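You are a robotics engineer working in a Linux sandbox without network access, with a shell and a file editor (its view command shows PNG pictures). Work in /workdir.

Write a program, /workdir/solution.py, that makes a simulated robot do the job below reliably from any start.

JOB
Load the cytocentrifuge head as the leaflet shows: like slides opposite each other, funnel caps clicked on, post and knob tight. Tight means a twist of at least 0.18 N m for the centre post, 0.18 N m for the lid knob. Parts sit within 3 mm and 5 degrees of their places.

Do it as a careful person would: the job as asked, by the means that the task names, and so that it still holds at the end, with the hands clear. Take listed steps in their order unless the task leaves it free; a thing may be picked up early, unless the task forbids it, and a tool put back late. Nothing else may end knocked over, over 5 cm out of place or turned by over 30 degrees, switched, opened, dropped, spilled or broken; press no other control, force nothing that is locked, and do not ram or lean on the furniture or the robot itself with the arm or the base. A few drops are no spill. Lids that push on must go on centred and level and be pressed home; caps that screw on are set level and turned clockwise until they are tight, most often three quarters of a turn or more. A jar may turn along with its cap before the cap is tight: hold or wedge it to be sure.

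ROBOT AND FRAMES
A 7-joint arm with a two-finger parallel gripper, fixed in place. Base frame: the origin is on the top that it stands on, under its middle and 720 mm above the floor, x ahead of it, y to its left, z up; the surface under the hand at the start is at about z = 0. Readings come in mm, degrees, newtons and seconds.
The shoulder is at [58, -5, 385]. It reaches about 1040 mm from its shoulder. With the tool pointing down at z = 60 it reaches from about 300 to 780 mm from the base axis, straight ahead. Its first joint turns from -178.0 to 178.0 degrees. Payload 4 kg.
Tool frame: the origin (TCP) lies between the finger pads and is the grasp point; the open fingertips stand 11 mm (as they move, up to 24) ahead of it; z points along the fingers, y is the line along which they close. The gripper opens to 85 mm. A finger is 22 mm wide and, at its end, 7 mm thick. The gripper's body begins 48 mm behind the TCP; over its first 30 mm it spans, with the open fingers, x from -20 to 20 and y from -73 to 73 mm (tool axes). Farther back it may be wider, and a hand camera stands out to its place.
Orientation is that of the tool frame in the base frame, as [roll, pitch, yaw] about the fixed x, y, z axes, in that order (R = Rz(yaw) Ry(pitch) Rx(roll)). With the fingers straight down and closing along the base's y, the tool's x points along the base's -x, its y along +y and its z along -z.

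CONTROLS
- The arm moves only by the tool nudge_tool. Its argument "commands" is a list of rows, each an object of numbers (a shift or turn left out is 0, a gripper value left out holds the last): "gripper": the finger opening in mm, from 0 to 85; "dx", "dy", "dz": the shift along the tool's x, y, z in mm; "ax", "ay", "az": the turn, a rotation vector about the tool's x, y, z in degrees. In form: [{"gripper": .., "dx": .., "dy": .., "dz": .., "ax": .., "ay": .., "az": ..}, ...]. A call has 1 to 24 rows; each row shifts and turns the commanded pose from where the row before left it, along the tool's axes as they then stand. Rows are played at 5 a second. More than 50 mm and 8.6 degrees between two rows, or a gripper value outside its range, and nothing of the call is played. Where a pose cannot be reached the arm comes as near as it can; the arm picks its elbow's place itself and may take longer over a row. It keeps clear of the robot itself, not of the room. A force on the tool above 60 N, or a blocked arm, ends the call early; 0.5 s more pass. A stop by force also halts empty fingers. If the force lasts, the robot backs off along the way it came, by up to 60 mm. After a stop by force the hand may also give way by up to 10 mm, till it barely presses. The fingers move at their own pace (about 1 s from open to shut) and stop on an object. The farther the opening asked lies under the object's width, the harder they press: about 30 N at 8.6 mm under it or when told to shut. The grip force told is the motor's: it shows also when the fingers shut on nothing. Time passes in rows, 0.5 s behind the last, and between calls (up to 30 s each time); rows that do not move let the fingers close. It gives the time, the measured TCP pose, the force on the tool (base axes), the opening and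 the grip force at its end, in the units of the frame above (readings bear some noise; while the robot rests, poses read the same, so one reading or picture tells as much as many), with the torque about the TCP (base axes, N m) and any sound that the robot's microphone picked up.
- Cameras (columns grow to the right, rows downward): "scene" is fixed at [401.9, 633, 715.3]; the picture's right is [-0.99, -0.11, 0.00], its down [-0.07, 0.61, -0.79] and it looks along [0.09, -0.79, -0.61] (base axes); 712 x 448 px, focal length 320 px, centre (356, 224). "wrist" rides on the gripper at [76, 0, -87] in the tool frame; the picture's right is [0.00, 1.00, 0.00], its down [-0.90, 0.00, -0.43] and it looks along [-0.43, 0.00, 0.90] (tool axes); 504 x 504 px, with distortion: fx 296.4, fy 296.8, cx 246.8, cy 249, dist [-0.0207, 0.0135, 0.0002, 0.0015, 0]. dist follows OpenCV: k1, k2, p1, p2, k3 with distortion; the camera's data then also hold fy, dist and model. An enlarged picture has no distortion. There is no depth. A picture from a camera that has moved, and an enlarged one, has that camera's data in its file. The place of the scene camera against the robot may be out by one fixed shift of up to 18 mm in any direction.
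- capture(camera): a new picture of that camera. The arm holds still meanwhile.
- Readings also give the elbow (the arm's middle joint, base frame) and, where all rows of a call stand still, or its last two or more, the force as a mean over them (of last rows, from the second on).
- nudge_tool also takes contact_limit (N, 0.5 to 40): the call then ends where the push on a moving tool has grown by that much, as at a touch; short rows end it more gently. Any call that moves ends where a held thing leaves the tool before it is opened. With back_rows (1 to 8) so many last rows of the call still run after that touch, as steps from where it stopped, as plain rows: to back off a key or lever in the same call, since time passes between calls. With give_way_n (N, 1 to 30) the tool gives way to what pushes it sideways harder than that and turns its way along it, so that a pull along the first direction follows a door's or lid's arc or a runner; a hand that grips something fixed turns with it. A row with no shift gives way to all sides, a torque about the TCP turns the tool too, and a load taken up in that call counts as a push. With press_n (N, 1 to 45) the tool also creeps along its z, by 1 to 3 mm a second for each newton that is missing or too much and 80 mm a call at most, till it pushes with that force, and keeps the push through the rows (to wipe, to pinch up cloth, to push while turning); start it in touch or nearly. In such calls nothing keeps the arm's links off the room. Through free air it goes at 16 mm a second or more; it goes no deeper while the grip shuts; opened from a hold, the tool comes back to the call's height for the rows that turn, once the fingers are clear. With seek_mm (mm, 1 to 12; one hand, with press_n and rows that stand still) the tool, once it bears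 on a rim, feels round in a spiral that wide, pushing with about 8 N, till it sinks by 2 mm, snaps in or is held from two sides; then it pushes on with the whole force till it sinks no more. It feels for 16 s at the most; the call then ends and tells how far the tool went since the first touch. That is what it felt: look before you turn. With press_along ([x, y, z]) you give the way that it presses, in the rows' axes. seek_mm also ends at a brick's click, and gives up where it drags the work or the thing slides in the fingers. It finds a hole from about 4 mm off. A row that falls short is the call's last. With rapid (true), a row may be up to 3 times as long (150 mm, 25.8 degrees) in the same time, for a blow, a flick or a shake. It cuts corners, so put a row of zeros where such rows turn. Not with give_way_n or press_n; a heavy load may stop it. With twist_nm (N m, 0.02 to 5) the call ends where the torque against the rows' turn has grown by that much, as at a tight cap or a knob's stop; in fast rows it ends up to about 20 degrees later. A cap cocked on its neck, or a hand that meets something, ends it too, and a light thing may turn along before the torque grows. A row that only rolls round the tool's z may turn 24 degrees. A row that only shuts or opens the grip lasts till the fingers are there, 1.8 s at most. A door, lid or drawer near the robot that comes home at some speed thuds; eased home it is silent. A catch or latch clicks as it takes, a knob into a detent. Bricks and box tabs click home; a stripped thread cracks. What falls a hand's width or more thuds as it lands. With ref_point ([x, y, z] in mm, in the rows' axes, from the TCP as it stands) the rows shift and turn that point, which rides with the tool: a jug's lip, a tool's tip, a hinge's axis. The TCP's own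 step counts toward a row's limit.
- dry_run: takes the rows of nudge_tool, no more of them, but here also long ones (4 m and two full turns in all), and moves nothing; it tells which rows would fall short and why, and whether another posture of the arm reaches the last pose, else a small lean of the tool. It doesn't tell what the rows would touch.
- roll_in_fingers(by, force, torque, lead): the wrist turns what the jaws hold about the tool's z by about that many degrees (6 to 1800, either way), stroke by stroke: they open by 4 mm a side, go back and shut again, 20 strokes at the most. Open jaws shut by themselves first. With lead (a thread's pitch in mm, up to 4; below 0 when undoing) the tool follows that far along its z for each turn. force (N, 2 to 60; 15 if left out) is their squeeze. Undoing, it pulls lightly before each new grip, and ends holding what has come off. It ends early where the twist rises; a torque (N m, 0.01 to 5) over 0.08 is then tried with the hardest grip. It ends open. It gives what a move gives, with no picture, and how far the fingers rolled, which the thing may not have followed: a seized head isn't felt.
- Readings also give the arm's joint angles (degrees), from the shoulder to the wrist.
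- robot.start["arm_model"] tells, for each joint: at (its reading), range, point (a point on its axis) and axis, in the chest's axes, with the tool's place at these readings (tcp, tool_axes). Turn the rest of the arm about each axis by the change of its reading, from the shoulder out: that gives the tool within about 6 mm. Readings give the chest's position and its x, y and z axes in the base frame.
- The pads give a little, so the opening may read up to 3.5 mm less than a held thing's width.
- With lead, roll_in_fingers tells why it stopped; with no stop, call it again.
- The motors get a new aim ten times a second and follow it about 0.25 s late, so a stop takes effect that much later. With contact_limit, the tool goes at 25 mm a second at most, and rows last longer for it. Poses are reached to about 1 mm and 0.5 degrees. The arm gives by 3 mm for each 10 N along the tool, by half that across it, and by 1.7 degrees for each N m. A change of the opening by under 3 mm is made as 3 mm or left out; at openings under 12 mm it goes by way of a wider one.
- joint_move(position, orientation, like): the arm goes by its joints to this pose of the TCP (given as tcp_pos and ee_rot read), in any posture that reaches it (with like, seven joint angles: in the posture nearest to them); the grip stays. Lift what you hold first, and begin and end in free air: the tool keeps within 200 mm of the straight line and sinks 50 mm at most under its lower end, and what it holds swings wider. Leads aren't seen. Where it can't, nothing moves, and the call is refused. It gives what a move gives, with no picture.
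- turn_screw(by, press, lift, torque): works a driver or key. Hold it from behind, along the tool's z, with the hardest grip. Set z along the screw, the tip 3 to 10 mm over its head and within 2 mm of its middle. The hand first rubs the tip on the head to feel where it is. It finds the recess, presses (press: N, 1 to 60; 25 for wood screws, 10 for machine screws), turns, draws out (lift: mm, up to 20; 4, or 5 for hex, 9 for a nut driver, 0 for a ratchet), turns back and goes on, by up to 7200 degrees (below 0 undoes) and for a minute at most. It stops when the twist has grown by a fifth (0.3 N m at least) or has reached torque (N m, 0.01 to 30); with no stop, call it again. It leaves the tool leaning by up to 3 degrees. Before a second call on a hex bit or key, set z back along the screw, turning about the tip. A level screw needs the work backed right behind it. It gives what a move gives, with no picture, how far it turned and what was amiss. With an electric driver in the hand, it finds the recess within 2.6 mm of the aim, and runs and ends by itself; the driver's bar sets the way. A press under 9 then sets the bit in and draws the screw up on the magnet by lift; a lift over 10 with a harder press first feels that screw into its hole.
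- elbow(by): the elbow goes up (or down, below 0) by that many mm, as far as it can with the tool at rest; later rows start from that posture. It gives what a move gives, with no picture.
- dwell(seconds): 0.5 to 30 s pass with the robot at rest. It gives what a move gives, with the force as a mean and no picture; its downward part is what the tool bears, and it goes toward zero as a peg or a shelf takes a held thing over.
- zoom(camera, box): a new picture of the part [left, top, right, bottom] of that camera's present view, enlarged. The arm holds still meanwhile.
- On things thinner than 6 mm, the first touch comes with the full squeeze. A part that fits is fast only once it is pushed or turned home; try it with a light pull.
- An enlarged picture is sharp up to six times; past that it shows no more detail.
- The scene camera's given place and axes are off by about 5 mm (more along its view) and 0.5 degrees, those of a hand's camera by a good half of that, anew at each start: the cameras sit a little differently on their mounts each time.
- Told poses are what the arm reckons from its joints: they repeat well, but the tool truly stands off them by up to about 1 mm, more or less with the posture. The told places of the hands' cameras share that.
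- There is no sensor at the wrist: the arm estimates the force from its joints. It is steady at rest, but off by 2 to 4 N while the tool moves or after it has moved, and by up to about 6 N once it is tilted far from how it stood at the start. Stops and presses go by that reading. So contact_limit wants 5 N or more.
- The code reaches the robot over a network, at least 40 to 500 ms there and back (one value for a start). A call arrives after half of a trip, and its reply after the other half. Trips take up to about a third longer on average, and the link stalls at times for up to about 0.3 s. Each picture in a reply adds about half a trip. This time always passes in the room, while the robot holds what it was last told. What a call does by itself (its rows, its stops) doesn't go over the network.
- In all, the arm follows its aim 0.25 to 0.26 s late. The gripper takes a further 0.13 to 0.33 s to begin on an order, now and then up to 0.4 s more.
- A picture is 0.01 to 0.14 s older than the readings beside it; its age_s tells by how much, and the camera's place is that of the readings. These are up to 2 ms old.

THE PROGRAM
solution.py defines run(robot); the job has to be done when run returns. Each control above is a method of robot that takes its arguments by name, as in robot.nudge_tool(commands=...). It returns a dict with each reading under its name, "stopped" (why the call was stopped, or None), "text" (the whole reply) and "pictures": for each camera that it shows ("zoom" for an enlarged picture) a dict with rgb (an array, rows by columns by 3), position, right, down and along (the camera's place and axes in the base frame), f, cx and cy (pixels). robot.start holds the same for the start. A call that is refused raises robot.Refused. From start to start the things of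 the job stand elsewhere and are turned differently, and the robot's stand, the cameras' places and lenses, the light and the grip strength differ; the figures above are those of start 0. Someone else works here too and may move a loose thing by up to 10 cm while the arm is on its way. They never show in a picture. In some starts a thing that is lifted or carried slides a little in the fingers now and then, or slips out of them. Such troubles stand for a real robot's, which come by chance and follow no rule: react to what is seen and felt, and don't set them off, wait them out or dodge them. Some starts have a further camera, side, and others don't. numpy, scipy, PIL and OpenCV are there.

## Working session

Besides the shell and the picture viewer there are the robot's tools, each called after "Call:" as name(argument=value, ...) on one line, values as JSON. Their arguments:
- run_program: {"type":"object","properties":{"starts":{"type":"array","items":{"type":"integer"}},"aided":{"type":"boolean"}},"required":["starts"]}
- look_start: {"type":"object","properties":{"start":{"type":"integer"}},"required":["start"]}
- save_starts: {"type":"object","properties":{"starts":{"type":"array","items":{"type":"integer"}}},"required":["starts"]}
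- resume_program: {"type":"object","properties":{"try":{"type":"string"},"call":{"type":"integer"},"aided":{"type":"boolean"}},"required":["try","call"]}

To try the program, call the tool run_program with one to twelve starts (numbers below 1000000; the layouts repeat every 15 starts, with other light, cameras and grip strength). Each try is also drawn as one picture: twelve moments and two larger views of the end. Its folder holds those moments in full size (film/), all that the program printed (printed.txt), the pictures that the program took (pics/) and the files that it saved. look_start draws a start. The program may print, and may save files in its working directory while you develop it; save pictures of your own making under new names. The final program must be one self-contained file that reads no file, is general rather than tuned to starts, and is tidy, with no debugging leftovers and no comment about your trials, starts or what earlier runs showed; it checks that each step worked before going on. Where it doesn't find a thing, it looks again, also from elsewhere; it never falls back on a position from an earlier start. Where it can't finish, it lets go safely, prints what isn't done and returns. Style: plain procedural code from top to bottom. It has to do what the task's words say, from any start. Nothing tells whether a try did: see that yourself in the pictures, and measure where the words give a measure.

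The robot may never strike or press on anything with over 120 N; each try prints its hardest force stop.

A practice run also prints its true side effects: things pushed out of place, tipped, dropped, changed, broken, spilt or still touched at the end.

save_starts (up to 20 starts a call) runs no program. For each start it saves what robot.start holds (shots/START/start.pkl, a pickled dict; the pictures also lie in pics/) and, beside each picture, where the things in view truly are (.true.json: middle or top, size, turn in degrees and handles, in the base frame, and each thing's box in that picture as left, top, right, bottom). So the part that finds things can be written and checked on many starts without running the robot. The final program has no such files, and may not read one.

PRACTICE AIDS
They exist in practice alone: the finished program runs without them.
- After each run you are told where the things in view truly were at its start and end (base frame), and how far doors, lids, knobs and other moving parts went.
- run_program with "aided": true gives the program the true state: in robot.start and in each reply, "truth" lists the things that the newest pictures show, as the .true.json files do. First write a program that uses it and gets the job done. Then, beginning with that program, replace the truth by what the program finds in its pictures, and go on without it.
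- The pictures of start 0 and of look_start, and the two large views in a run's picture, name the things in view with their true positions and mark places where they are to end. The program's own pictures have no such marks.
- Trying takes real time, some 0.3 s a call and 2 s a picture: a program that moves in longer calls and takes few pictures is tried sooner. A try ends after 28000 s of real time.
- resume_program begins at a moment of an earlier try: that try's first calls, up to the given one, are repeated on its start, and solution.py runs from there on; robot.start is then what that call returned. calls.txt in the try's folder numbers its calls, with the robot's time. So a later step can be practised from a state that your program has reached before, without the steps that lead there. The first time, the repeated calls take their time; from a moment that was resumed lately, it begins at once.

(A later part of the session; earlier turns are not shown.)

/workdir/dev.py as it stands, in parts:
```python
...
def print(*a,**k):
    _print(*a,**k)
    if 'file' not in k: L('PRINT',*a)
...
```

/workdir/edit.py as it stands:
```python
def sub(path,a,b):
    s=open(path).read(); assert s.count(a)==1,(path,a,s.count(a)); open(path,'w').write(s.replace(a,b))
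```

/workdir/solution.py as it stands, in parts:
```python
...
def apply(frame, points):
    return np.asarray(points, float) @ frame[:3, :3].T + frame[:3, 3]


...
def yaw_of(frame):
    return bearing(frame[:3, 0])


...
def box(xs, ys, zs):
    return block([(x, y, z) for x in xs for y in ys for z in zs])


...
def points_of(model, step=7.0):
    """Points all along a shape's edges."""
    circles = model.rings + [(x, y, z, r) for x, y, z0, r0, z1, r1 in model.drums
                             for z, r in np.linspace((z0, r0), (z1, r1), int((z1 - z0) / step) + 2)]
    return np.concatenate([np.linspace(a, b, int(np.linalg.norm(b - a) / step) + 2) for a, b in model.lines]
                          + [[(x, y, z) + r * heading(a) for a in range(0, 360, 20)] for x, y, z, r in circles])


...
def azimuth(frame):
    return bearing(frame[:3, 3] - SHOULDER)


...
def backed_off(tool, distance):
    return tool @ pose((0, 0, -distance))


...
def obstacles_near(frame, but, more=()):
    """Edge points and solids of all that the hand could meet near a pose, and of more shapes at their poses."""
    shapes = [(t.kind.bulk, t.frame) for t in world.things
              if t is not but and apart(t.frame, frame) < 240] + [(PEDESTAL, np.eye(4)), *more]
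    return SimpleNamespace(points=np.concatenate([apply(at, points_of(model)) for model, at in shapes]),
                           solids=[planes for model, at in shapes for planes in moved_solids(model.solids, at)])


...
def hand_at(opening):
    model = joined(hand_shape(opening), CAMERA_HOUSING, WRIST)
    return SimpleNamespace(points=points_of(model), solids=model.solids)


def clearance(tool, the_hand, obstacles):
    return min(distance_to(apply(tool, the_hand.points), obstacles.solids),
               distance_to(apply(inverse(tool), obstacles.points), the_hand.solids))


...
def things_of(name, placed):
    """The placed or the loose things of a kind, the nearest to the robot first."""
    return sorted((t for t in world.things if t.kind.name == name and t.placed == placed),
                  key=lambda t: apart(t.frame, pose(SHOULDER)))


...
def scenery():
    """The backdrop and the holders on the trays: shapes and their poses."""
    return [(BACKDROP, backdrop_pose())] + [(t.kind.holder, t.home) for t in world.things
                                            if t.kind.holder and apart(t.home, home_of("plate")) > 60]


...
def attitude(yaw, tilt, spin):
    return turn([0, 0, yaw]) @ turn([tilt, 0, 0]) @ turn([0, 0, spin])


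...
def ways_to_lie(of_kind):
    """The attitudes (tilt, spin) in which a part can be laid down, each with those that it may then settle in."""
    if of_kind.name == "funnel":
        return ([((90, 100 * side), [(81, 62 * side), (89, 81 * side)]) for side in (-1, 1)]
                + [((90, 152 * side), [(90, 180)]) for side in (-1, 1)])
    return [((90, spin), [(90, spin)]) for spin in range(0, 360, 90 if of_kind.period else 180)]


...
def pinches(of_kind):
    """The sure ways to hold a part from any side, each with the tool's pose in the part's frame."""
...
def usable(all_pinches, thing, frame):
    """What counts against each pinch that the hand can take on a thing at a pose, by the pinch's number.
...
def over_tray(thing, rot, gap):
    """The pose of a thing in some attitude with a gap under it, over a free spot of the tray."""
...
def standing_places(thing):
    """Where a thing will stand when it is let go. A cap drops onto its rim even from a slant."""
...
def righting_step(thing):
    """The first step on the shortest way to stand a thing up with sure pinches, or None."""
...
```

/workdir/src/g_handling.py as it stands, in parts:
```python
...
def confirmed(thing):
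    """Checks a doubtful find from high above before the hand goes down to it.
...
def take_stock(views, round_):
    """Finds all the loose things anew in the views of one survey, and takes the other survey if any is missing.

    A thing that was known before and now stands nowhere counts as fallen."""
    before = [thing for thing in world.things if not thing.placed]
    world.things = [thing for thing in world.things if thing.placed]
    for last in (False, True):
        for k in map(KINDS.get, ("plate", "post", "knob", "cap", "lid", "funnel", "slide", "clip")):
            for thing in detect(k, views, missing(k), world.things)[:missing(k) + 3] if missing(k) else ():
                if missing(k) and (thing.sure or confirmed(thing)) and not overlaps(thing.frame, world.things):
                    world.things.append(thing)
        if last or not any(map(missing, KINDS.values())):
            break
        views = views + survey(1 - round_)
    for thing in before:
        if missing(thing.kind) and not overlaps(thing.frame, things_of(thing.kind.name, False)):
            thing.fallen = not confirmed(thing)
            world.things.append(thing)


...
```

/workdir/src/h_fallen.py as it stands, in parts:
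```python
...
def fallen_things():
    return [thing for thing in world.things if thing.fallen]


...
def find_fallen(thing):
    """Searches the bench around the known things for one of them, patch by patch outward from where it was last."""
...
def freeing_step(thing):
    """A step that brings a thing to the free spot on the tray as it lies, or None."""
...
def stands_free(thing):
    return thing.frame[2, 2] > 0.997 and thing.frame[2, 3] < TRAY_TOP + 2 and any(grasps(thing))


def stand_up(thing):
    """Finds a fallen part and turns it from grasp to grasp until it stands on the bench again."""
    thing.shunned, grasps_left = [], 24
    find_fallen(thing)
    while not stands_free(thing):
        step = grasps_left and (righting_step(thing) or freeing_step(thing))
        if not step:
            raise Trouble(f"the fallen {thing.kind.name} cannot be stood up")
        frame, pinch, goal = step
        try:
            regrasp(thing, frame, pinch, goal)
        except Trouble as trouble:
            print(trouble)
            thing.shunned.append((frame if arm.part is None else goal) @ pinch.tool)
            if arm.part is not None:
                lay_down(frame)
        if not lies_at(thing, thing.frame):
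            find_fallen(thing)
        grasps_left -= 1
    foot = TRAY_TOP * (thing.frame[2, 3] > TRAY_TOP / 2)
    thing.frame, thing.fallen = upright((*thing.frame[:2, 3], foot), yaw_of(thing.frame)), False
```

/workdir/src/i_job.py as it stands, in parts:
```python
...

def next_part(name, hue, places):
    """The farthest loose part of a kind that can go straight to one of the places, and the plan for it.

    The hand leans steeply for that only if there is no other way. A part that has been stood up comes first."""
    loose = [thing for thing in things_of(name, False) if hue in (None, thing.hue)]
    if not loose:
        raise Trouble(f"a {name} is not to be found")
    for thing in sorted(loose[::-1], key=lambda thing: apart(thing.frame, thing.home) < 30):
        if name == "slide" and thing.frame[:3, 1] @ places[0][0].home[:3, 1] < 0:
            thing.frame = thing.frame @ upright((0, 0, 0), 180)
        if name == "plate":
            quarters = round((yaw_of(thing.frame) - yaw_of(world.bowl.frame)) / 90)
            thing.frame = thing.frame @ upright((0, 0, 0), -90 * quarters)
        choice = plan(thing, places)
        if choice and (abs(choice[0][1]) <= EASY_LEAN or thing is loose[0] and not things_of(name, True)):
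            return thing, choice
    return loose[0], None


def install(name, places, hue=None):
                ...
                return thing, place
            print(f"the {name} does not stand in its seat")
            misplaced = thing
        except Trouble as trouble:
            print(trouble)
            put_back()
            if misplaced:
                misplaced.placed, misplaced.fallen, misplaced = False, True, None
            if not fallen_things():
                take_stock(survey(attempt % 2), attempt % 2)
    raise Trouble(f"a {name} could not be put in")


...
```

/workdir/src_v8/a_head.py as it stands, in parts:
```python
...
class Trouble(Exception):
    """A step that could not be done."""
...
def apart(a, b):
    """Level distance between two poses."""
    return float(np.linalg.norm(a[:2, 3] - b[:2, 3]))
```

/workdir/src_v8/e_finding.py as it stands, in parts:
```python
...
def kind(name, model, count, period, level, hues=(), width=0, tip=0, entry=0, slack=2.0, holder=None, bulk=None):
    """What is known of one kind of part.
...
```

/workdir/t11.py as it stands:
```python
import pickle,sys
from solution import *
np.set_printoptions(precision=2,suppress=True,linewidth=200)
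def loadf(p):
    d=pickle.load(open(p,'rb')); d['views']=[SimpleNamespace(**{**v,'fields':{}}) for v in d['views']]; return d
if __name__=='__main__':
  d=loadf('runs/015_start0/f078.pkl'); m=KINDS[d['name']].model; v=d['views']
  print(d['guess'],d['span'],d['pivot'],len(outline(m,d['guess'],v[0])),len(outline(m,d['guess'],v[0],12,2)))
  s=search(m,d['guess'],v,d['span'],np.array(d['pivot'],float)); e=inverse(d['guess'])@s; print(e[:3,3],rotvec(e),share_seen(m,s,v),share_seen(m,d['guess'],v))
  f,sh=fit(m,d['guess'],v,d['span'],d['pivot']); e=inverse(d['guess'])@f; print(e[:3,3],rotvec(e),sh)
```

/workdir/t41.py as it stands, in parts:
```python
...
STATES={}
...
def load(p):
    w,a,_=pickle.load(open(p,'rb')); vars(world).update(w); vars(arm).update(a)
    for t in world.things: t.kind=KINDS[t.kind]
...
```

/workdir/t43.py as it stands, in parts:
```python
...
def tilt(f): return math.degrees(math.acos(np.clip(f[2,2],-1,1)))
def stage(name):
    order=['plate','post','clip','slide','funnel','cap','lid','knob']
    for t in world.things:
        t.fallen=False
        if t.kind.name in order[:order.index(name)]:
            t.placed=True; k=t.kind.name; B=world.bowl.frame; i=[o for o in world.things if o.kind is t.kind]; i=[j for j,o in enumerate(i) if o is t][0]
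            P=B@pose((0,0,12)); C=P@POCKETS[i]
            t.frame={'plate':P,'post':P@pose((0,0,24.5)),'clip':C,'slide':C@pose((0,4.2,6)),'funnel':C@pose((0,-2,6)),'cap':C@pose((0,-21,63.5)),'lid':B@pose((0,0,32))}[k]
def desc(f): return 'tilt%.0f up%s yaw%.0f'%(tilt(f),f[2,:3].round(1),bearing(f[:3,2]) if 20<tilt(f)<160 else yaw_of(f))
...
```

```bash
cd /workdir && cat t41.py | head -40; cat > t65.py <<'EOF'
from t43 import *
import solution as S
def setcam(b):
    S.CAMERA_HOUSING=b; S.hand_at.cache_clear()
OLD=box((40,108),(-18,18),(-125,-81)); NEW=box((40,110),(-27,27),(-125,-79))
for n in (1,5):
    load(STATES[n]); stage('funnel'); t=things_of('funnel',False)[-1]; t.shunned=[]
    t.frame=over_tray(t,attitude(30,81,-62),0)
    setcam(OLD)
    f,p,g=righting_step(t)
    print(n,desc(f),p.width,p.flaw,desc(g),g[:3,3].round())
    print(p.tool.round(2))
    for cam in (OLD,NEW):
        setcam(cam)
        h=hand_at(p.opening)
        print(' own',clearance(p.tool,h,t.kind))
        for fr in (f,g):
            tool=fr@p.tool; ob=obstacles_near(fr,t,scenery())
            print('  floor',(apply(tool,h.points)[:,2]-np.clip(-h.points[:,2]/6,1.5,8)).min(),'room',[round(clearance(backed_off(tool,b),h,ob),1) for b in (0,25,55)], 'camz',apply(tool,points_of(cam))[:,2].min())
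EOF
OMP_NUM_THREADS=1 timeout 550 python3 t65.py
```

```text
from t11 import *
import glob,time
STATES={}
for p in sorted(glob.glob('runs/0[23][258]_start*/state_found.pkl')):
    n=int(p.split('start')[1].split('/')[0]); STATES[n%15]=p
def load(p):
    w,a,_=pickle.load(open(p,'rb')); vars(world).update(w); vars(arm).update(a)
    for t in world.things: t.kind=KINDS[t.kind]
if __name__=='__main__':
  for n,p in sorted(STATES.items()):
    load(p)
    pl=things_of('plate',False)[0]; lid=things_of('lid',False)[0]
    fs=things_of('funnel',False)
    print(n,'plate',pl.frame[:2,3].round(),'bowl',world.bowl.frame[:2,3].round(),'lid',lid.frame[:2,3].round(),'funnels',[(round(apart(f.frame,pose(SHOULDER))),round(wrap(yaw_of(f.frame)+90-azimuth(f.frame)))) for f in fs],
      'post',[t.frame[:2,3].round() for t in things_of('post',False)])
1 tilt81 up[-0.9  0.5  0.2] yaw-60 21 -7 tilt90 up[-1.  -0.2  0. ] yaw-0 [324. 138.  20.]
[[  0.    -0.38   0.92 -16.21]
 [ -0.    -0.92  -0.38 -12.29]
 [  1.     0.    -0.    68.  ]
 [  0.     0.     0.     1.  ]]
 own 2.4891240591968735
  floor 7.400484311189089 room [np.float64(50.7), np.float64(55.5), np.float64(61.2)] camz 119.43748218069422
  floor 5.542652771014573 room [np.float64(18.8), np.float64(24.7), np.float64(40.2)] camz 96.84750605983218
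 own 2.4891240591968735
  floor 7.400484311189089 room [np.float64(44.1), np.float64(55.3), np.float64(61.2)] camz 116.61920815155611
  floor 5.542652771014573 room [np.float64(18.8), np.float64(24.7), np.float64(40.2)] camz 90.325026693085
5 tilt81 up[-0.9  0.5  0.2] yaw-60 21 -1 tilt90 up[-1.  -0.2  0. ] yaw30 [290.  81.  20.]
[[  0.24  -0.38   0.89 -17.14]
 [ -0.1   -0.92  -0.37 -11.9 ]
 [  0.97   0.    -0.26  73.15]
 [  0.     0.     0.     1.  ]]
 own 2.686918146451518
  floor 9.618215319667115 room [np.float64(45.9), np.float64(48.0), np.float64(50.0)] camz 104.37828266850002
  floor 4.648821655873178 room [np.float64(25.8), np.float64(25.8), np.float64(33.6)] camz 71.79316137506765
 own 2.686918146451518
  floor 9.618215319667115 room [np.float64(45.7), np.float64(48.0), np.float64(50.0)] camz 101.33932848761674
  floor 4.648821655873178 room [np.float64(25.8), np.float64(25.8), np.float64(33.6)] camz 64.8915862042765
```

```bash
cd /workdir && cat > t65.py <<'EOF'
from t43 import *
import solution as S
def setcam(b):
    S.CAMERA_HOUSING=b; S.hand_at.cache_clear()
OLD=box((40,108),(-18,18),(-125,-81)); NEW=box((40,110),(-27,27),(-125,-79))
n=int(sys.argv[1])
load(STATES[n]); stage('funnel'); t=things_of('funnel',False)[-1]; t.shunned=[]
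k=t.kind
for cname,cam in (('old',OLD),('new',NEW)):
    setcam(cam)
    P=pinches(k)
    goals=[usable(P,t,f) for f in standing_places(t)]
    W=set().union(*goals); print(cname,len(P),'goal pinches',len(W))
    for att in ((81,-62),(89,-81),(81,62),(89,81),(90,180)):
        res=[]
        for yaw in range(0,360,30):
            u=usable(P,t,over_tray(t,attitude(yaw,*att),0)); res.append('%d/%d'%(len(W&set(u)),len(u)))
        print('  take',att,' '.join(res),flush=True)
    for att in ((81,-62),(89,-81),(81,62),(89,81),(90,180)):
        U=set().union(*[usable(P,t,over_tray(t,attitude(yaw,*att),0)) for yaw in range(0,360,60)])
        res=[]
        for laid,_ in ways_to_lie(k):
            L=set().union(*[usable(P,t,over_tray(t,attitude(yaw,*laid),3)) for yaw in range(0,360,60)])
            res.append('%s:%d'%(laid,len(U&L)))
        print('  from',att,' '.join(res),flush=True)
EOF
export OMP_NUM_THREADS=1; (timeout 550 python3 t65.py 6 > o1.txt 2>&1 &); timeout 550 python3 t65.py 1; sleep 10; cat o1.txt
```

```text
old 1508 goal pinches 14
  take (81, -62) 0/14 0/12 0/11 0/14 0/18 0/15 0/18 0/17 0/17 0/16 0/11 0/12
  take (89, -81) 0/47 0/57 0/47 0/62 0/84 0/72 0/83 0/76 0/81 0/83 0/73 0/77
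  take (81, 62) 2/16 2/15 1/14 2/15 2/15 2/12 2/12 2/12 0/8 0/8 0/13 0/12
  take (89, 81) 0/81 1/75 0/78 1/77 1/74 1/78 0/47 0/54 0/45 0/57 0/75 0/65
  take (90, 180) 0/254 0/208 0/264 0/332 0/390 0/345 0/261 0/230 0/246 0/348 0/359 0/275
  from (81, -62) (90, -100):12 (90, 100):0 (90, -152):3 (90, 152):0
  from (89, -81) (90, -100):87 (90, 100):0 (90, -152):39 (90, 152):0
  from (81, 62) (90, -100):0 (90, 100):10 (90, -152):0 (90, 152):2
  from (89, 81) (90, -100):0 (90, 100):85 (90, -152):0 (90, 152):38
  from (90, 180) (90, -100):58 (90, 100):58 (90, -152):344 (90, 152):342
new 1508 goal pinches 14
  take (81, -62) 0/14 0/12 0/11 0/14 0/17 0/15 0/17 0/17 0/17 0/15 0/11 0/11
  take (89, -81) 0/47 0/56 0/47 0/61 0/83 0/71 0/81 0/76 0/73 0/78 0/71 0/77
  take (81, 62) 2/15 2/15 1/14 2/15 2/15 2/12 2/12 2/12 0/8 0/8 0/13 0/12
  take (89, 81) 0/81 0/74 0/76 0/74 0/71 0/77 0/47 0/54 0/45 0/57 0/75 0/65
  take (90, 180) 0/240 0/200 0/252 0/321 0/376 0/331 0/240 0/226 0/239 0/327 0/336 0/265
  from (81, -62) (90, -100):11 (90, 100):0 (90, -152):2 (90, 152):0
  from (89, -81) (90, -100):86 (90, 100):0 (90, -152):39 (90, 152):0
  from (81, 62) (90, -100):0 (90, 100):9 (90, -152):0 (90, 152):1
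  from (89, 81) (90, -100):0 (90, 100):84 (90, -152):0 (90, 152):38
  from (90, 180) (90, -100):52 (90, 100):52 (90, -152):330 (90, 152):328
old 1508 goal pinches 25
  take (81, -62) 0/0 0/2 0/5 0/6 0/9 0/11 0/18 0/14 0/11 0/6 0/5 0/0
  take (89, -81) 0/5 0/6 0/9 0/12 0/39 0/62 0/73 0/71 0/59 0/37 0/21 0/9
  take (81, 62) 1/16 1/14 1/10 1/8 1/7 1/6 1/2 0/0 0/0 0/2 0/5 0/8
  take (89, 81) 0/73 0/66 1/63 1/42 1/26 1/12 1/6 0/6 0/8 0/7 0/31 0/49
  take (90, 180) 0/201 0/149 0/183 0/207 0/225 0/187 0/191 0/172 0/176 0/190 0/163 0/149
  from (81, -62) (90, -100):12 (90, 100):0 (90, -152):3 (90, 152):0
  from (89, -81) (90, -100):79 (90, 100):0 (90, -152):39 (90, 152):0
  from (81, 62) (90, -100):0 (90, 100):8 (90, -152):0 (90, 152):2
  from (89, 81) (90, -100):0 (90, 100):75 (90, -152):0 (90, 152):33
  from (90, 180) (90, -100):58 (90, 100):46 (90, -152):266 (90, 152):257
new 1508 goal pinches 23
  take (81, -62) 0/0 0/2 0/5 0/6 0/8 0/9 0/17 0/13 0/11 0/5 0/5 0/0
  take (89, -81) 0/5 0/5 0/8 0/11 0/26 0/61 0/65 0/67 0/56 0/37 0/19 0/9
  take (81, 62) 0/15 0/14 0/9 0/7 0/7 0/6 0/2 0/0 0/0 0/2 0/4 0/8
  take (89, 81) 0/73 0/63 0/61 0/38 0/23 0/11 0/5 0/6 0/7 0/7 0/31 0/44
  take (90, 180) 0/187 0/145 0/178 0/200 0/183 0/179 0/184 0/166 0/171 0/176 0/160 0/134
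  from (81, -62) (90, -100):11 (90, 100):0 (90, -152):2 (90, 152):0
  from (89, -81) (90, -100):72 (90, 100):0 (90, -152):33 (90, 152):0
  from (81, 62) (90, -100):0 (90, 100):8 (90, -152):0 (90, 152):0
  from (89, 81) (90, -100):0 (90, 100):74 (90, -152):0 (90, 152):27
  from (90, 180) (90, -100):52 (90, 100):31 (90, -152):241 (90, 152):233
```

```bash
cd /workdir && ls -lt v | head -8; ls -t t*.py | head -12; ls runs | tail -12; cat > t65.py <<'EOF'
from t43 import *
import solution as S
def setcam(b):
    S.CAMERA_HOUSING=b; S.hand_at.cache_clear()
OLD=box((40,108),(-18,18),(-125,-81)); NEW=box((40,110),(-27,27),(-125,-79))
n=int(sys.argv[1])
load(STATES[n]); stage('funnel'); t=things_of('funnel',False)[-1]; t.shunned=[]
k=t.kind
print([f.frame[:2,3].round() for f in things_of('funnel',False)], yaw_of(t.frame), azimuth(t.frame))
setcam(OLD)
P=pinches(k); g=standing_places(t)[0]
W=usable(P,t,g)
ob=obstacles_near(g,t,scenery())
for i in W:
    p=P[i]; tool=g@p.tool; r=[]
    for cam in (OLD,NEW):
        setcam(cam); h=hand_at(p.opening); r.append([round(float(clearance(backed_off(tool,b),h,ob)),1) for b in (0,25,55)])
    print(i,p.width,p.flaw,'z',p.tool[:3,2].round(2),'x',p.tool[:3,0].round(2),'lean %.0f'%(180-tilt(tool)),r)
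EOF
OMP_NUM_THREADS=1 python3 t65.py 6
```

```text
total 10468
-rw-r--r-- 1 agent agent 1717676 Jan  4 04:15 a.png
-rw-r--r-- 1 agent agent  178415 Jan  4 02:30 a.jpg
-rw-r--r-- 1 agent agent 1719574 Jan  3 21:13 b.png
-rw-r--r-- 1 agent agent 1365557 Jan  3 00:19 sc3.png
-rw-r--r-- 1 agent agent 1863646 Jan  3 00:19 sc2.png
-rw-r--r-- 1 agent agent 1958324 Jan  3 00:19 sc1.png
-rw-r--r-- 1 agent agent 1903387 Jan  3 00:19 sc0.png
t65.py
t64.py
t63.py
t62.py
t61.py
t60.py
t43.py
t59.py
t58.py
t57.py
t56.py
t55.py
039_start73
039_start79
040_start60
040_start61
040_start63
040_start64
040_start65
040_start66
040_start67
040_start71
040_start73
040_start79
[array([ 738., -145.]), array([ 780., -197.]), array([ 825., -254.]), array([ 868., -309.])] 128.87290481803947 -20.914131273600066
704 32 -1 z [-0.71  0.   -0.71] x [-0.71  0.    0.71] lean 45 [[9.3, 11.8, 14.7], [9.3, 11.8, 14.7]]
706 32 -7 z [-0.71  0.   -0.71] x [-0.71  0.    0.71] lean 45 [[8.6, 13.2, 15.2], [8.6, 13.2, 15.2]]
708 32 -13 z [-0.71  0.   -0.71] x [-0.71  0.    0.71] lean 45 [[7.2, 11.8, 14.9], [7.2, 11.8, 14.9]]
710 32 -6 z [-0.71  0.   -0.71] x [-0.71  0.    0.71] lean 45 [[12.7, 15.4, 18.2], [12.7, 15.4, 18.2]]
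712 32 -12 z [-0.71  0.   -0.71] x [-0.71  0.    0.71] lean 45 [[11.4, 15.8, 17.8], [11.4, 15.8, 17.8]]
714 32 -18 z [-0.71  0.   -0.71] x [-0.71  0.    0.71] lean 45 [[9.9, 14.3, 18.4], [9.9, 14.3, 18.4]]
716 32 -1 z [-0.71  0.   -0.71] x [-0.71  0.    0.71] lean 45 [[15.2, 18.9, 21.7], [15.2, 18.9, 21.7]]
718 32 -7 z [-0.71  0.   -0.71] x [-0.71  0.    0.71] lean 45 [[14.9, 18.5, 20.8], [14.9, 18.5, 20.8]]
720 32 -13 z [-0.71  0.   -0.71] x [-0.71  0.    0.71] lean 45 [[14.9, 19.1, 21.9], [14.9, 19.1, 21.9]]
920 21 -6 z [-0.46 -0.19 -0.87] x [-0.8  -0.33  0.5 ] lean 30 [[23.4, 22.8, 31.3], [23.4, 22.8, 31.3]]
921 21 -6 z [-0.46 -0.19 -0.87] x [ 0.8   0.33 -0.5 ] lean 30 [[23.4, 22.8, 31.3], [23.4, 22.8, 31.3]]
922 21 -1 z [-0.46 -0.19 -0.87] x [-0.8  -0.33  0.5 ] lean 30 [[27.7, 27.1, 35.7], [27.7, 27.1, 35.7]]
923 21 -1 z [-0.46 -0.19 -0.87] x [ 0.8   0.33 -0.5 ] lean 30 [[27.7, 27.1, 35.7], [25.6, 27.1, 35.7]]
924 21 -7 z [-0.46 -0.19 -0.87] x [-0.8  -0.33  0.5 ] lean 30 [[27.3, 26.1, 35.7], [27.3, 26.1, 35.7]]
925 21 -7 z [-0.46 -0.19 -0.87] x [ 0.8   0.33 -0.5 ] lean 30 [[25.5, 26.1, 35.7], [22.7, 26.1, 35.7]]
926 21 -1 z [-0.65 -0.27 -0.71] x [-0.65 -0.27  0.71] lean 45 [[20.5, 19.9, 26.4], [20.5, 19.9, 26.4]]
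927 21 -1 z [-0.65 -0.27 -0.71] x [ 0.65  0.27 -0.71] lean 45 [[12.0, 19.9, 26.4], [5.2, 19.9, 26.4]]
929 21 -1 z [-0.8  -0.33 -0.5 ] x [ 0.46  0.19 -0.87] lean 60 [[5.4, 12.0, 15.0], [-2.3, 5.6, 15.0]]
931 21 -7 z [-0.8  -0.33 -0.5 ] x [ 0.46  0.19 -0.87] lean 60 [[5.2, 11.4, 14.7], [-2.3, 4.4, 14.7]]
1156 21 -6 z [-0.27 -0.65 -0.71] x [-0.27 -0.65  0.71] lean 45 [[7.7, 19.0, 28.1], [7.7, 19.0, 28.1]]
1158 21 -12 z [-0.27 -0.65 -0.71] x [-0.27 -0.65  0.71] lean 45 [[5.0, 18.4, 26.2], [5.0, 18.4, 26.2]]
1160 21 -18 z [-0.27 -0.65 -0.71] x [-0.27 -0.65  0.71] lean 45 [[4.8, 17.5, 24.6], [4.8, 17.5, 24.6]]
1162 21 -1 z [-0.27 -0.65 -0.71] x [-0.27 -0.65  0.71] lean 45 [[10.0, 20.2, 29.9], [10.0, 20.2, 29.9]]
1164 21 -7 z [-0.27 -0.65 -0.71] x [-0.27 -0.65  0.71] lean 45 [[9.3, 20.0, 28.9], [9.3, 20.0, 28.9]]
1166 21 -13 z [-0.27 -0.65 -0.71] x [-0.27 -0.65  0.71] lean 45 [[6.3, 18.6, 28.9], [6.3, 18.6, 28.9]]
```

```bash
cd /workdir && cat > t65.py <<'EOF'
from t43 import *
for n in map(int,sys.argv[1:]):
    load(STATES[n]); stage('cap'); t=things_of('funnel',True)[-1]; t.shunned=[]; t.placed=False
    k=t.kind
    P=pinches(k)
    goals=[usable(P,t,f) for f in standing_places(t)]
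    W=set().union(*goals); print(n,'goal pinches',len(W))
    for att in ((81,-62),(89,-81),(81,62),(89,81),(90,180)):
        res=[]
        for yaw in range(0,360,30):
            u=usable([P[i] for i in W],t,over_tray(t,attitude(yaw,*att),0)); res.append('%d'%len(u))
        print('  take',att,' '.join(res),flush=True)
EOF
export OMP_NUM_THREADS=1; (timeout 550 python3 t65.py 0 1 2 3 4 5 6 7 > o1.txt 2>&1 &); timeout 550 python3 t65.py 8 9 10 11 12 13 14; sleep 20; cat o1.txt
```

```text
8 goal pinches 268
  take (81, -62) 0 0 0 0 0 0 0 0 0 0 0 0
  take (89, -81) 0 0 0 0 0 0 0 0 0 0 0 0
  take (81, 62) 2 2 1 2 2 2 2 2 0 0 0 0
  take (89, 81) 1 2 0 2 2 2 2 2 0 0 0 0
  take (90, 180) 0 0 0 0 0 0 0 0 0 0 0 0
9 goal pinches 302
  take (81, -62) 0 0 0 0 0 0 0 0 0 0 0 0
  take (89, -81) 0 0 0 0 0 0 0 0 0 0 0 0
  take (81, 62) 2 2 1 2 2 2 2 0 0 0 0 0
  take (89, 81) 1 2 0 2 2 2 2 1 0 0 0 0
  take (90, 180) 0 0 0 0 0 0 0 0 0 0 0 0
10 goal pinches 260
  take (81, -62) 0 0 0 0 0 0 0 0 0 0 0 0
  take (89, -81) 0 0 0 0 0 0 0 0 0 0 0 0
  take (81, 62) 2 2 1 2 2 2 2 2 0 0 0 0
  take (89, 81) 1 2 0 2 2 2 2 2 0 0 0 0
  take (90, 180) 0 0 0 0 0 0 0 0 0 0 0 0
11 goal pinches 148
  take (81, -62) 0 0 0 0 0 0 0 0 0 0 0 0
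  take (89, -81) 0 0 0 0 0 0 0 0 0 0 0 0
  take (81, 62) 2 2 1 2 2 2 2 2 0 0 0 0
  take (89, 81) 1 2 0 2 2 2 2 2 0 0 0 0
  take (90, 180) 0 0 0 0 0 0 0 0 0 0 0 0
12 goal pinches 260
  take (81, -62) 0 0 0 0 0 0 0 0 0 0 0 0
  take (89, -81) 0 0 0 0 0 0 0 0 0 0 0 0
  take (81, 62) 2 2 1 2 2 2 2 0 0 0 0 0
  take (89, 81) 1 2 0 2 2 2 2 1 0 0 0 0
  take (90, 180) 0 0 0 0 0 0 0 0 0 0 0 0
13 goal pinches 260
  take (81, -62) 0 0 0 0 0 0 0 0 0 0 0 0
  take (89, -81) 0 0 0 0 0 0 0 0 0 0 0 0
  take (81, 62) 2 2 1 2 2 2 2 0 0 0 0 0
  take (89, 81) 1 2 0 2 2 2 2 1 0 0 0 0
  take (90, 180) 0 0 0 0 0 0 0 0 0 0 0 0
14 goal pinches 260
  take (81, -62) 0 0 0 0 0 0 0 0 0 0 0 0
  take (89, -81) 0 0 0 0 0 0 0 0 0 0 0 0
  take (81, 62) 2 2 1 2 2 2 2 2 0 0 0 0
  take (89, 81) 1 2 0 2 2 2 2 2 0 0 0 0
  take (90, 180) 0 0 0 0 0 0 0 0 0 0 0 0
0 goal pinches 278
  take (81, -62) 0 0 0 0 0 0 0 0 0 0 0 0
  take (89, -81) 0 0 0 0 0 0 0 0 0 0 0 0
  take (81, 62) 2 2 2 2 2 2 2 0 0 0 0 0
  take (89, 81) 1 2 0 2 2 2 2 1 0 0 0 0
  take (90, 180) 0 0 0 0 0 0 0 0 0 0 0 0
1 goal pinches 190
  take (81, -62) 0 0 0 0 0 0 0 0 0 0 0 0
  take (89, -81) 0 0 0 0 0 0 0 0 0 0 0 0
  take (81, 62) 2 2 1 2 2 2 2 2 0 0 0 0
  take (89, 81) 1 2 0 2 2 2 2 2 0 0 0 0
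  take (90, 180) 0 0 0 0 0 0 0 0 0 0 0 0
2 goal pinches 260
  take (81, -62) 0 0 0 0 0 0 0 0 0 0 0 0
  take (89, -81) 0 0 0 0 0 0 0 0 0 0 0 0
  take (81, 62) 2 2 1 2 2 2 2 0 0 0 0 0
  take (89, 81) 1 2 0 2 2 2 2 1 0 0 0 0
  take (90, 180) 0 0 0 0 0 0 0 0 0 0 0 0
3 goal pinches 210
  take (81, -62) 0 0 0 0 0 0 0 0 0 0 0 0
  take (89, -81) 0 0 0 0 0 0 0 0 0 0 0 0
  take (81, 62) 2 2 1 2 2 2 2 2 0 0 0 0
  take (89, 81) 1 2 0 2 2 2 2 2 0 0 0 0
  take (90, 180) 0 0 0 0 0 0 0 0 0 0 0 0
4 goal pinches 479
  take (81, -62) 2 2 2 2 2 2 2 1 1 1 2 1
  take (89, -81) 2 2 1 1 0 0 1 0 0 0 2 0
  take (81, 62) 2 2 2 2 2 2 2 1 1 2 2 1
  take (89, 81) 2 2 1 0 0 1 0 0 0 1 2 0
  take (90, 180) 5 5 0 0 0 0 0 0 0 0 0 0
5 goal pinches 278
  take (81, -62) 0 0 0 0 0 0 0 0 0 0 0 0
  take (89, -81) 0 0 0 0 0 0 0 0 0 0 0 0
  take (81, 62) 2 2 1 2 2 2 2 2 0 0 0 0
  take (89, 81) 1 2 0 2 2 2 2 2 0 0 0 0
  take (90, 180) 0 0 0 0 0 0 0 0 0 0 0 0
6 goal pinches 260
  take (81, -62) 0 0 0 0 0 0 0 0 0 0 0 0
  take (89, -81) 0 0 0 0 0 0 0 0 0 0 0 0
  take (81, 62) 2 1 2 2 2 2 2 0 0 0 0 0
  take (89, 81) 1 0 1 2 2 2 2 1 0 0 0 0
  take (90, 180) 0 0 0 0 0 0 0 0 0 0 0 0
7 goal pinches 210
  take (81, -62) 0 0 0 0 0 0 0 0 0 0 0 0
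  take (89, -81) 0 0 0 0 0 0 0 0 0 0 0 0
  take (81, 62) 2 2 1 2 2 2 2 2 0 0 0 1
  take (89, 81) 1 2 0 2 2 2 2 2 0 0 0 0
  take (90, 180) 0 0 0 0 0 0 0 0 0 0 0 0
```

```bash
cd /workdir && cp -r src src_v9 && cat > e1.py <<'EOF'
from edit import sub
sub('src/h_fallen.py','''def stand_up(thing):
    """Finds a fallen part and turns it from grasp to grasp until it stands on the bench again."""
    thing.shunned, grasps_left = [], 24
    find_fallen(thing)
    while not stands_free(thing):
        step = grasps_left and (righting_step(thing) or freeing_step(thing))
        if not step:
            raise Trouble(f"the fallen {thing.kind.name} cannot be stood up")
''','''def stand_up(thing):
    """Finds a fallen part and turns it from grasp to grasp until it stands on the bench again.

    If there is no room for that, it is left lying until others of its kind are out of the way."""
    thing.shunned, grasps_left = [], 24
    can_wait = not all(other.fallen for other in things_of(thing.kind.name, False))
    find_fallen(thing)
    while not stands_free(thing):
        lies_free = apart(thing.frame, over_tray(thing, thing.frame[:3, :3], 0)) < 25
        step = righting_step(thing) or (None if can_wait and lies_free else freeing_step(thing))
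        if can_wait and not step:
            return
        if not step or not grasps_left:
            raise Trouble(f"the fallen {thing.kind.name} cannot be stood up")
''')
sub('src/j_run.py' if 'def next_part' in open('src/j_run.py').read() else 'src/i_job.py','''things_of(name, False) if hue in (None, thing.hue)]''','''things_of(name, False) if hue in (None, thing.hue) and not thing.fallen]''')
sub('src/i_job.py','''            stand_up(thing)
        try:
''','''            stand_up(thing)
        left_lying = len(fallen_things())
        try:
''')
sub('src/i_job.py','''            if not fallen_things():
''','''            if len(fallen_things()) == left_lying:
''')
sub('src/g_handling.py','thing.fallen = not confirmed(thing)','thing.fallen = thing.fallen or not confirmed(thing)')
EOF
python3 e1.py && ./build.sh && python3 lint.py; cat exp10.py; cat dev.py
```

```text
1859 solution.py
unused run

# ======== experiment: the whole job, letting go of some parts in mid-carry
DROP=SimpleNamespace(rng=None,left=None,count=0)
CHANCE=dict(clip=0.12,funnel=0.7,knob=0.7,post=0.1,cap=0.0,plate=0.15,lid=0.3,slide=0)
_play,_take2=play,take
def take(thing,grasp):
    DROP.left=None
    if not thing.placed and not getattr(thing,'dropped',0) and DROP.rng.random()<CHANCE[thing.kind.name]:
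        DROP.left=int(DROP.rng.integers(9,34)); thing.dropped=1
    return _take2(thing,grasp)
def play(rows,**o):
    if arm.part is None: DROP.left=DROP.left if sys._getframe(2).f_code.co_name in ('grip',) else None
    if arm.part is not None and DROP.left is not None and not o:
        if DROP.left<len(rows):
            i,DROP.left=DROP.left,None
            rows=[dict(r) for r in rows[:i+2]]; rows[i]['gripper']=float(arm.opening+16)
            L('DROP',arm.part.kind.name,i)
            note(arm.robot.nudge_tool(commands=rows[:24])); arm.aim,arm.aim_known=arm.tool,False
            if i>=24: note(arm.robot.nudge_tool(commands=[{'gripper':float(arm.opening+16)}]))
            return _play([{'gripper':0.0},{'dz':0.0}]) or 'dropped'
        DROP.left-=len(rows)
    return _play(rows,**o)
_likely=likely_poses
def likely_poses(thing,patch):
    DROP.count+=1
    if DROP.count>28: raise RuntimeError('enough')
    r=_likely(thing,patch); L('PATCH',patch[:2,3].round(),*[desc(thing.kind,f) for f in r]); return r
def run(robot):
    DROP.rng=np.random.default_rng(int(np.array(robot.start['pictures']['wrist']['rgb']).sum())+1)
    dev_run(robot)


# ================= development harness =================
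import pickle,sys,time,traceback,os
cv2.setNumThreads(1)
np.set_printoptions(precision=1,suppress=True,linewidth=200)
DEV=SimpleNamespace(calls=0,shots=[],views=[],log=open('log.txt','w'),truth=None,t0=time.time())
def tilt_of(frame): return math.degrees(math.acos(min(1.0, abs(frame[2, 2]))))
def L(*a): print(DEV.calls,*a,file=DEV.log,flush=True)
class Spy:
    def __init__(s,r): s.r=r; s.start=r.start; s.Refused=r.Refused
    def __getattr__(s,n):
        def f(**k):
            rep=getattr(s.r,n)(**k); DEV.calls+=1
            if rep.get('truth'): DEV.truth=rep['truth']
            if n!='zoom':
                o={a:b for a,b in k.items() if a!='commands'}
                txt=rep['text']; extra=[l for l in txt.split('\n') if any(w in l.lower() for w in ('sound','click','thud','crack','roll','heard'))]
                L(n,len(k.get('commands',())),o or '','t%.0f/%.0f'%(rep.get('clock',0),time.time()-DEV.t0),np.array(rep['tcp_pos']),'F',np.array(rep['ft_force']),'Tz %.2f'%rep['ft_torque'][2],'op',rep['opening'],rep['grasp_force'],'J',np.array(rep['joint angles']).round().astype(int),(rep['stopped'] or '')[:110],*extra)
            return rep
        return f
def _overlay(view,model,frame,label):
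    x=view.image/max(1,np.percentile(view.image,99.5)); im=np.ascontiguousarray((x.clip(0,1)**0.7*255).astype(np.uint8))
    pc=outline(model,frame,view)
    if len(pc):
        n,off,w=find_edges(view,apply(frame,pc),3)
        for q,o,ww in zip(project(view,apply(frame,pc)),off,w):
            for s in q[1::3]: cv2.rectangle(im,tuple(s.round().astype(int)),tuple(s.round().astype(int)+1),(0,255,0) if ww>0 and abs(o)<1.6 else (255,0,0),-1)
    cv2.putText(im,label,(3,18),0,0.6,(255,255,0),2); return im
_fit,_measure=fit,measure
def measure(thing,views,span,model=None,pivot=None):
    global fit
    if sys._getframe(1).f_code.co_name=='rated': return _measure(thing,views,span,model,pivot)
    def spyfit(model,guess,vs,span,pivot,*a,**k):
        f,s=_fit(model,guess,vs,span,pivot,*a,**k); d=inverse(guess)@f
        who=sys._getframe(4).f_code.co_name; n=len(DEV.shots); DEV.shots.append(n)
        L('  FIT',n,who,thing.kind.name,'%.2f'%s,'d',d[:3,3],rotvec(d),'at',f[:3,3],'y%.1f tilt%.1f'%(yaw_of(f),tilt_of(f)))
        cv2.imwrite('f%03d.jpg'%n,_overlay(vs[0],model,f,'%d %s %s %.2f'%(n,who,thing.kind.name,s))[:,:,::-1])
        pickle.dump(dict(views=[dict(vars(v),image=v.image.astype(np.uint8),fields={}) for v in vs],name=thing.kind.name,guess=guess,frame=f,span=span,pivot=pivot,tool=arm.tool,who=who),open('f%03d.pkl'%n,'wb'))
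        return f,s
    fit=lambda *a,**k: spyfit(*a,**k)
    try: return _measure(thing,views,span,model,pivot)
    finally: fit=_fit
_survey=survey
def survey(n):
    v=_survey(n); DEV.views+=v if len(DEV.views)<38 else []; L('SURVEY',n); return v
def save_views():
    pickle.dump([dict(vars(v),image=v.image.astype(np.uint8),fields={}) for v in DEV.views],open('survey.pkl','wb'))
def snap(tag):
    ks={id(t):t.kind for t in world.things}
    for t in world.things: t.kind=t.kind.name
    pickle.dump((vars(world),{k:v for k,v in vars(arm).items() if k!='robot'},DEV.calls),open('state_%s.pkl'%tag,'wb'))
    for t in world.things: t.kind=ks[id(t)]
    L('SNAP',tag,'real %.0fs'%(time.time()-DEV.t0))
def restore(robot,path):
    w,a,DEV.calls=pickle.load(open(path,'rb')); vars(world).update(w); vars(arm).update(a); arm.robot=robot
    for t in world.things: t.kind=KINDS[t.kind]; t.home=getattr(t,'home',t.frame); t.fallen=getattr(t,'fallen',False)
    note(robot.start)

_lower=lower
def lower(seat,entry,*a):
    h=_lower(seat,entry,*a); e=inverse(seat)@arm.part.frame; L('  LOWERED',arm.part.kind.name,e[:3,3],rotvec(e)); return h
_take=take
def take(thing,grasp):
    L('TAKE',thing.kind.name,grasp); return _take(thing,grasp)
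def desc(k,f): return '%s tilt%.0f up%s low%.1f'%(apply(f,middle_of(k)).round(),math.degrees(math.acos(np.clip(f[2,2],-1,1))),np.array2string(f[2,:3],precision=2),apply(f,k.points)[:,2].min())
_close,_lies,_regrasp=close_views,lies_at,regrasp
def close_views(thing,place):
    DEV.close=_close(thing,place); return DEV.close
def lies_at(thing,guess):
    place=apply(guess,middle_of(thing.kind)); was=thing.frame; ok=_lies(thing,guess); n=len(DEV.shots); DEV.shots.append(n); k=thing.kind; s=share_seen(k.model,thing.frame,DEV.close)
    L('LIES',n,k.name,place.round(),ok,desc(k,thing.frame) if ok else '','%.2f'%s)
    cv2.imwrite('f%03d.jpg'%n,np.hstack([_overlay(v,k.model,thing.frame,'%d lies %s %s %.2f'%(n,k.name,ok,s)) for v in DEV.close])[:,:,::-1])
    pickle.dump(dict(views=[dict(vars(v),fields={}) for v in DEV.close],name=k.name,frame=thing.frame,place=place,guess=guess,was=was,shunned=getattr(thing,"shunned",[]),truth=DEV.truth,white=world.white,things=[(o.kind.name,o.frame,o.home,o.placed) for o in world.things if o is not thing],home=thing.home),open('f%03d.pkl'%n,'wb'))
    return ok
def regrasp(thing,frame,pinch,goal):
    lean=lambda f: math.degrees(math.acos(np.clip(-(f@pinch.tool)[2,2],-1,1)))
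    L('REGRASP',thing.kind.name,'w',pinch.width,'op',pinch.opening,'flaw %.0f lean %.0f/%.0f ->'%(pinch.flaw,lean(frame),lean(goal)),desc(thing.kind,goal)); return _regrasp(thing,frame,pinch,goal)
_print=print
def print(*a,**k):
    _print(*a,**k)
    if 'file' not in k: L('PRINT',*a)
_stock=take_stock
def take_stock(views,r):
    _stock(views,r); save_views()
    for v in DEV.views: v.fields.clear()
    L('THINGS',*['%s%s y%.0f %.2f;'%(t.kind.name,t.frame[:2,3].round(),yaw_of(t.frame),t.share) for t in world.things if not t.placed])
_find=find_things
def find_things():
    _find(); L('mount',arm.mount_error[:3,3],rotvec(arm.mount_error)); snap('found')
def _wrap(n,f):
    def g(): f(); snap(n)
    return g
STEPS=tuple((n,_wrap(n,f)) for n,f in STEPS)
_run=run
def dev_run(robot,resume=None,until=None):
    global STEPS,begin,find_things
    robot=Spy(robot); names=[n for n,_ in STEPS]
    if until: STEPS=STEPS[:names.index(until)+1]
    if resume:
        tag=resume.split('_')[-1][:-4]; tag=tag+'s' if tag+'s' in names else tag
        STEPS=STEPS[names.index(tag)+1:] if tag in names else STEPS
        def begin(robot): restore(robot,resume); arm.heard=''
        def find_things(): pass
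    try: _run(robot); _print('real %.0f s'%(time.time()-DEV.t0))
    except Exception: traceback.print_exc(file=sys.stdout); traceback.print_exc(file=DEV.log)
def run(robot): dev_run(robot)
```

```bash
cd /workdir && cat src/e_finding.py; ls t*.py | tr '\n' ' '; grep -l "def simulate\|next_part" t*.py
```

```text
# ---------------------------------------------------------------- finding the things

TRAY_TOP = 4.0
MAP_STEP = 1.25
NEAREST, FARTHEST = 125.0, 985.0
AROUND_HEAD = 530.0


def kind(name, model, count, period, level, hues=(), width=0, tip=0, entry=0, slack=2.0, holder=None, bulk=None):
    """What is known of one kind of part.

    period: the turn after which it looks the same again (0 if round); level: the height of its most
    telling edges; width and tip: how wide the fingers meet it and how high over its foot they end;
    entry: how high over its seat it first engages; slack: how high it may stand when it is let go;
    holder: what hides its foot on the tray; bulk: the room it takes, where the model does not tell."""
    points = points_of(model)
    return SimpleNamespace(name=name, model=model, count=count, period=period, level=level, hues=hues, width=width,
                           opening=width + 18, tip=tip, entry=entry, slack=slack, holder=holder, bulk=bulk or model,
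                           resting=joined(model, edgeless(holder)) if holder else model, solids=model.solids,
                           points=points, height=points[:, 2].max(), radius=np.linalg.norm(points[:, :2], axis=1).max())


KINDS = {k.name: k for k in (
    kind("bowl", BOWL, 1, 90, 40.5, bulk=BOWL_WALL),
    kind("plate", PLATE, 1, 90, 18, (215,), 47.4, 9, 21),
    kind("post", POST, 1, 0, 69, (44,), 25.5, 43, 16, 7),
    kind("clip", CLIP, 4, 360, 55, (), 34, 34, 12, holder=box((-20, 20), (-11, 11), (0, 7))),
    kind("slide", SLIDE, 4, 180, 76, (-12, 47), 26, 61, 52, 3, holder=box((-16, 16), (-5, 5), (0, 25))),
    kind("funnel", FUNNEL, 4, 360, 66, (), 22, 52.5, 46, 3, holder=box((-16, 16), (-5, 5), (0, 14))),
    kind("cap", CAP, 4, 0, 11.6, (134,), 28, 1.5, 9, 4),
    kind("lid", LID, 1, 0, 95, (), 38, 80, 32, 2.5, bulk=joined(LID, drum(0, 96, 77, 96))),
    kind("knob", KNOB, 1, 0, 21.7, (3,), 34, 8, 14, 8))}

world = SimpleNamespace()


def white_of(views):
    pixels = np.concatenate([view.image[::8, ::8].reshape(-1, 3) for view in views]) + 1.0
    return np.median(pixels / pixels.mean(1, keepdims=True), 0)


def hue_mask(image, hue):
    hsv = cv2.cvtColor(image / (255 * world.white).astype(np.float32), cv2.COLOR_RGB2HSV)
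    return (np.abs(wrap(hsv[..., 0] - hue)) < 16) & (hsv[..., 1] > 0.25) & (hsv[..., 2] > 0.08)


def templates(of_kind):
    """The middle of the edges on the kind's level, and for each trial yaw a filter that answers to them."""
    above = SimpleNamespace(camera=pose((0, 0, 5000), FINGERS_DOWN), focal=5000, centre=np.full(2, 200.0),
                            image=np.zeros((400, 400)), solids=[])
    pieces = outline(of_kind.model, np.eye(4), above, 2, 2)
    pieces = pieces[(np.abs(pieces[..., 2] - of_kind.level) < 4).all(1)] @ np.array([1, 1j, 0])
    middle = pieces.mean()
    half = int(np.abs(pieces - middle).max() / MAP_STEP) + 2
    filters = {}
    for yaw in range(0, 1 if of_kind.name in ("bowl", "funnel") else min(of_kind.period, 180) or 1, 15):
        turned = (pieces - middle) * np.exp(1j * math.radians(yaw)) / MAP_STEP
        at, along = turned.mean(1) + half * (1 + 1j), turned[:, 1] - turned[:, 0]
        kernel = np.zeros((2 * half + 1, 2 * half + 1), complex)
        cells = at.imag.round().astype(int), at.real.round().astype(int)
        np.add.at(kernel, cells, -(along / abs(along)) ** 2 / len(at))
        filters[yaw] = np.dstack([kernel.real, kernel.imag]).astype(np.float32)
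    return np.array([middle.real, middle.imag, of_kind.level]), filters


def sightings(of_kind, filters, view, level):
    """Places where a view, laid flat on the kind's level, shows its edges and colour: (score, place, yaw)."""
    height, width = view.image.shape[:2]
    corners = unproject(view, [(0, 0), (width, 0), (0, height), (width, height)], level)
    low = np.max([corners.min(0)[:2], view.camera[:2, 3] - 450, (-100, -750)], 0)
    high = np.min([corners.max(0)[:2], view.camera[:2, 3] + 450, (1100, 750)], 0)
    if (high - low).min() < 30:
        return []
    grid = np.dstack(np.meshgrid(np.arange(low[0], high[0], MAP_STEP), np.arange(low[1], high[1], MAP_STEP), level))
    pixels = project(view, grid).astype(np.float32)
    flat = SimpleNamespace(image=cv2.remap(view.image, pixels, None, cv2.INTER_LINEAR, borderMode=cv2.BORDER_REFLECT),
                           fields={})
    shown = inside(view, pixels, 2)
    field = edge_field(flat, 1).astype(np.float32) * shown[..., None]
    if of_kind.hues:
        coloured = sum(hue_mask(flat.image, hue) for hue in of_kind.hues) * shown
        shown = cv2.blur(coloured.astype(np.float32), (17, 17) if of_kind.name != "slide" else (5, 5)) > 0.2
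    if not shown.any():
        return []
    half = len(filters[0]) // 2
    field = np.pad(field, ((half, half), (half, half), (0, 0)))
    answers = np.array([cv2.matchTemplate(field, kernel, cv2.TM_CCORR) for kernel in filters.values()])
    score = answers.max(0) * shown
    peaks = np.argwhere((score == cv2.dilate(score, np.ones((15, 15)))) & (score > 0.12))
    return [(score[r, c], grid[r, c], list(filters)[answers[:, r, c].argmax()]) for r, c in peaks]


def best_views(views, point, count):
    """The views that look most steeply down on a point, each from another place."""
    chosen = []
    for view in sorted(views, key=lambda view: np.linalg.norm(view.camera[:2, 3] - point[:2])):
        if (len(chosen) < count and all(apart(view.camera, other.camera) > 10 for other in chosen)
                and inside(view, project(view, point), 14)):
            chosen.append(view)
    return chosen


def overlaps(frame, things):
    return any(apart(frame, thing.frame) < max(24, thing.kind.radius) for thing in things)


def could_stand(frame, taken):
    """Whether a place is within reach, free, and, once other things are known, beside the head."""
    return (NEAREST < apart(frame, pose(SHOULDER)) < FARTHEST and not overlaps(frame, taken)
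            and (not taken or apart(frame, world.bowl.frame) < AROUND_HEAD))


def colour_shares(of_kind, rots, places, views):
    """For each of the kind's hues and each trial pose: the share of spots just under its level that show it."""
    spots = np.array([(x * of_kind.width, 0, of_kind.level - z) for x in (-0.4, -0.2, 0, 0.2, 0.4) for z in (2, 6, 10)])
    points = np.einsum("nij,pj->npi", rots, spots) + places[:, None]
    colours = np.hstack([cv2.remap(view.image, project(view, points).astype(np.float32), None, cv2.INTER_LINEAR)
                         for view in views])
    return np.array([hue_mask(colours, hue).mean(1) for hue in of_kind.hues])


def rough_fit(of_kind, guess, views):
    """The pose within a few mm of a guess that the views bear out best, and its score."""
    steps = np.array([(x, y, 0, 0, 0, a) for x in range(-8, 9, 2) for y in range(-8, 9, 2) for a in (-6, 0, 6)])
    rots, places = varied(guess, steps, np.zeros(3))
    outlines = [outline(of_kind.resting, guess, view, 12, 2) for view in views]
    score = sum(agreement(view, pieces, rots, places, 1) for view, pieces in zip(views, outlines))
    score = score / (10 + sum(map(len, outlines)))
    if of_kind.hues:
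        score = score + colour_shares(of_kind, rots, places, views).max(0) / 2
    return score.max(), pose(places[score.argmax()], rots[score.argmax()])


def candidates(of_kind, views, taken, foot):
    """Rough poses where a thing of a kind may stand, the likeliest first, each with the views that show it."""
    middle, filters = templates(of_kind)
    seen = [s for view in views for s in sightings(of_kind, filters, view, foot + of_kind.level)]
    tried, guesses = [], []
    for _, place, yaw in sorted(seen, key=lambda s: -s[0]):
        yaws = {"bowl": (-30, 0, 30), "funnel": range(0, 360, 20), "clip": (yaw, yaw + 180)}.get(of_kind.name, (yaw,))
        if len(guesses) * len(yaws) > 400:
            break
        if not could_stand(pose(place), taken) or any(
                np.linalg.norm(place - other) < 7 and abs(wrap(yaw - turned, 180)) < 8 for other, turned in tried):
            continue
        tried.append((place, yaw))
        near = best_views(views, place, 3)
        if near:
            trials = [rough_fit(of_kind, upright(place, trial) @ pose(-middle), near) for trial in yaws]
            guesses.append((*max(trials, key=lambda trial: trial[0]), near))
    return [(guess, middle, near) for _, guess, near in sorted(guesses, key=lambda g: -g[0])]


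def detect(of_kind, views, count, taken=(), foot=TRAY_TOP):
    """What the views show of standing things of a kind, the likeliest first, away from the things taken.

    A find is sure if two views bear it out well. The search ends at so many sure ones."""
    found, tries = [], 0
    for guess, middle, near in candidates(of_kind, views, taken, foot):
        if tries >= 3 * count + 6 or sum(thing.sure for thing in found) >= count:
            break
        if overlaps(guess, [thing for thing in found if thing.share > 0.7]):
            continue
        tries += 1
        frame, share = fit(of_kind.resting, guess, near, (3, 3, 0, 0, 0, 15 * bool(of_kind.period)), middle)
        hue = None
        if of_kind.hues:
            colours = colour_shares(of_kind, frame[None, :3, :3], frame[None, :3, 3], near)[:, 0]
            share, hue = (share + colours.max()) / 2, of_kind.hues[colours.argmax()]
        share *= 1 if len(near) > 1 else 0.85
        if share > 0.42:
            found.append(SimpleNamespace(kind=of_kind, frame=frame, home=frame, share=share, sure=share > 0.86,
                                         hue=hue, placed=False, fallen=False))
    found.sort(key=lambda thing: -thing.share)
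    return [thing for i, thing in enumerate(found) if not overlaps(thing.frame, found[:i])]
t1.py t10.py t11.py t12.py t13.py t14.py t15.py t16.py t16b.py t17.py t18.py t19.py t2.py t20.py t21.py t22.py t23.py t24.py t25.py t26.py t27.py t28.py t29.py t3.py t30.py t31.py t32.py t33.py t34.py t35.py t36.py t37.py t38.py t39.py t4.py t40.py t41.py t42.py t43.py t44.py t45.py t46.py t47.py t48.py t49.py t5.py t50.py t51.py t52.py t53.py t54.py t55.py t56.py t57.py t58.py t59.py t6.py t60.py t61.py t62.py t63.py t64.py t65.py t7.py t8.py t9.py tools.py t16.py
t16b.py
```

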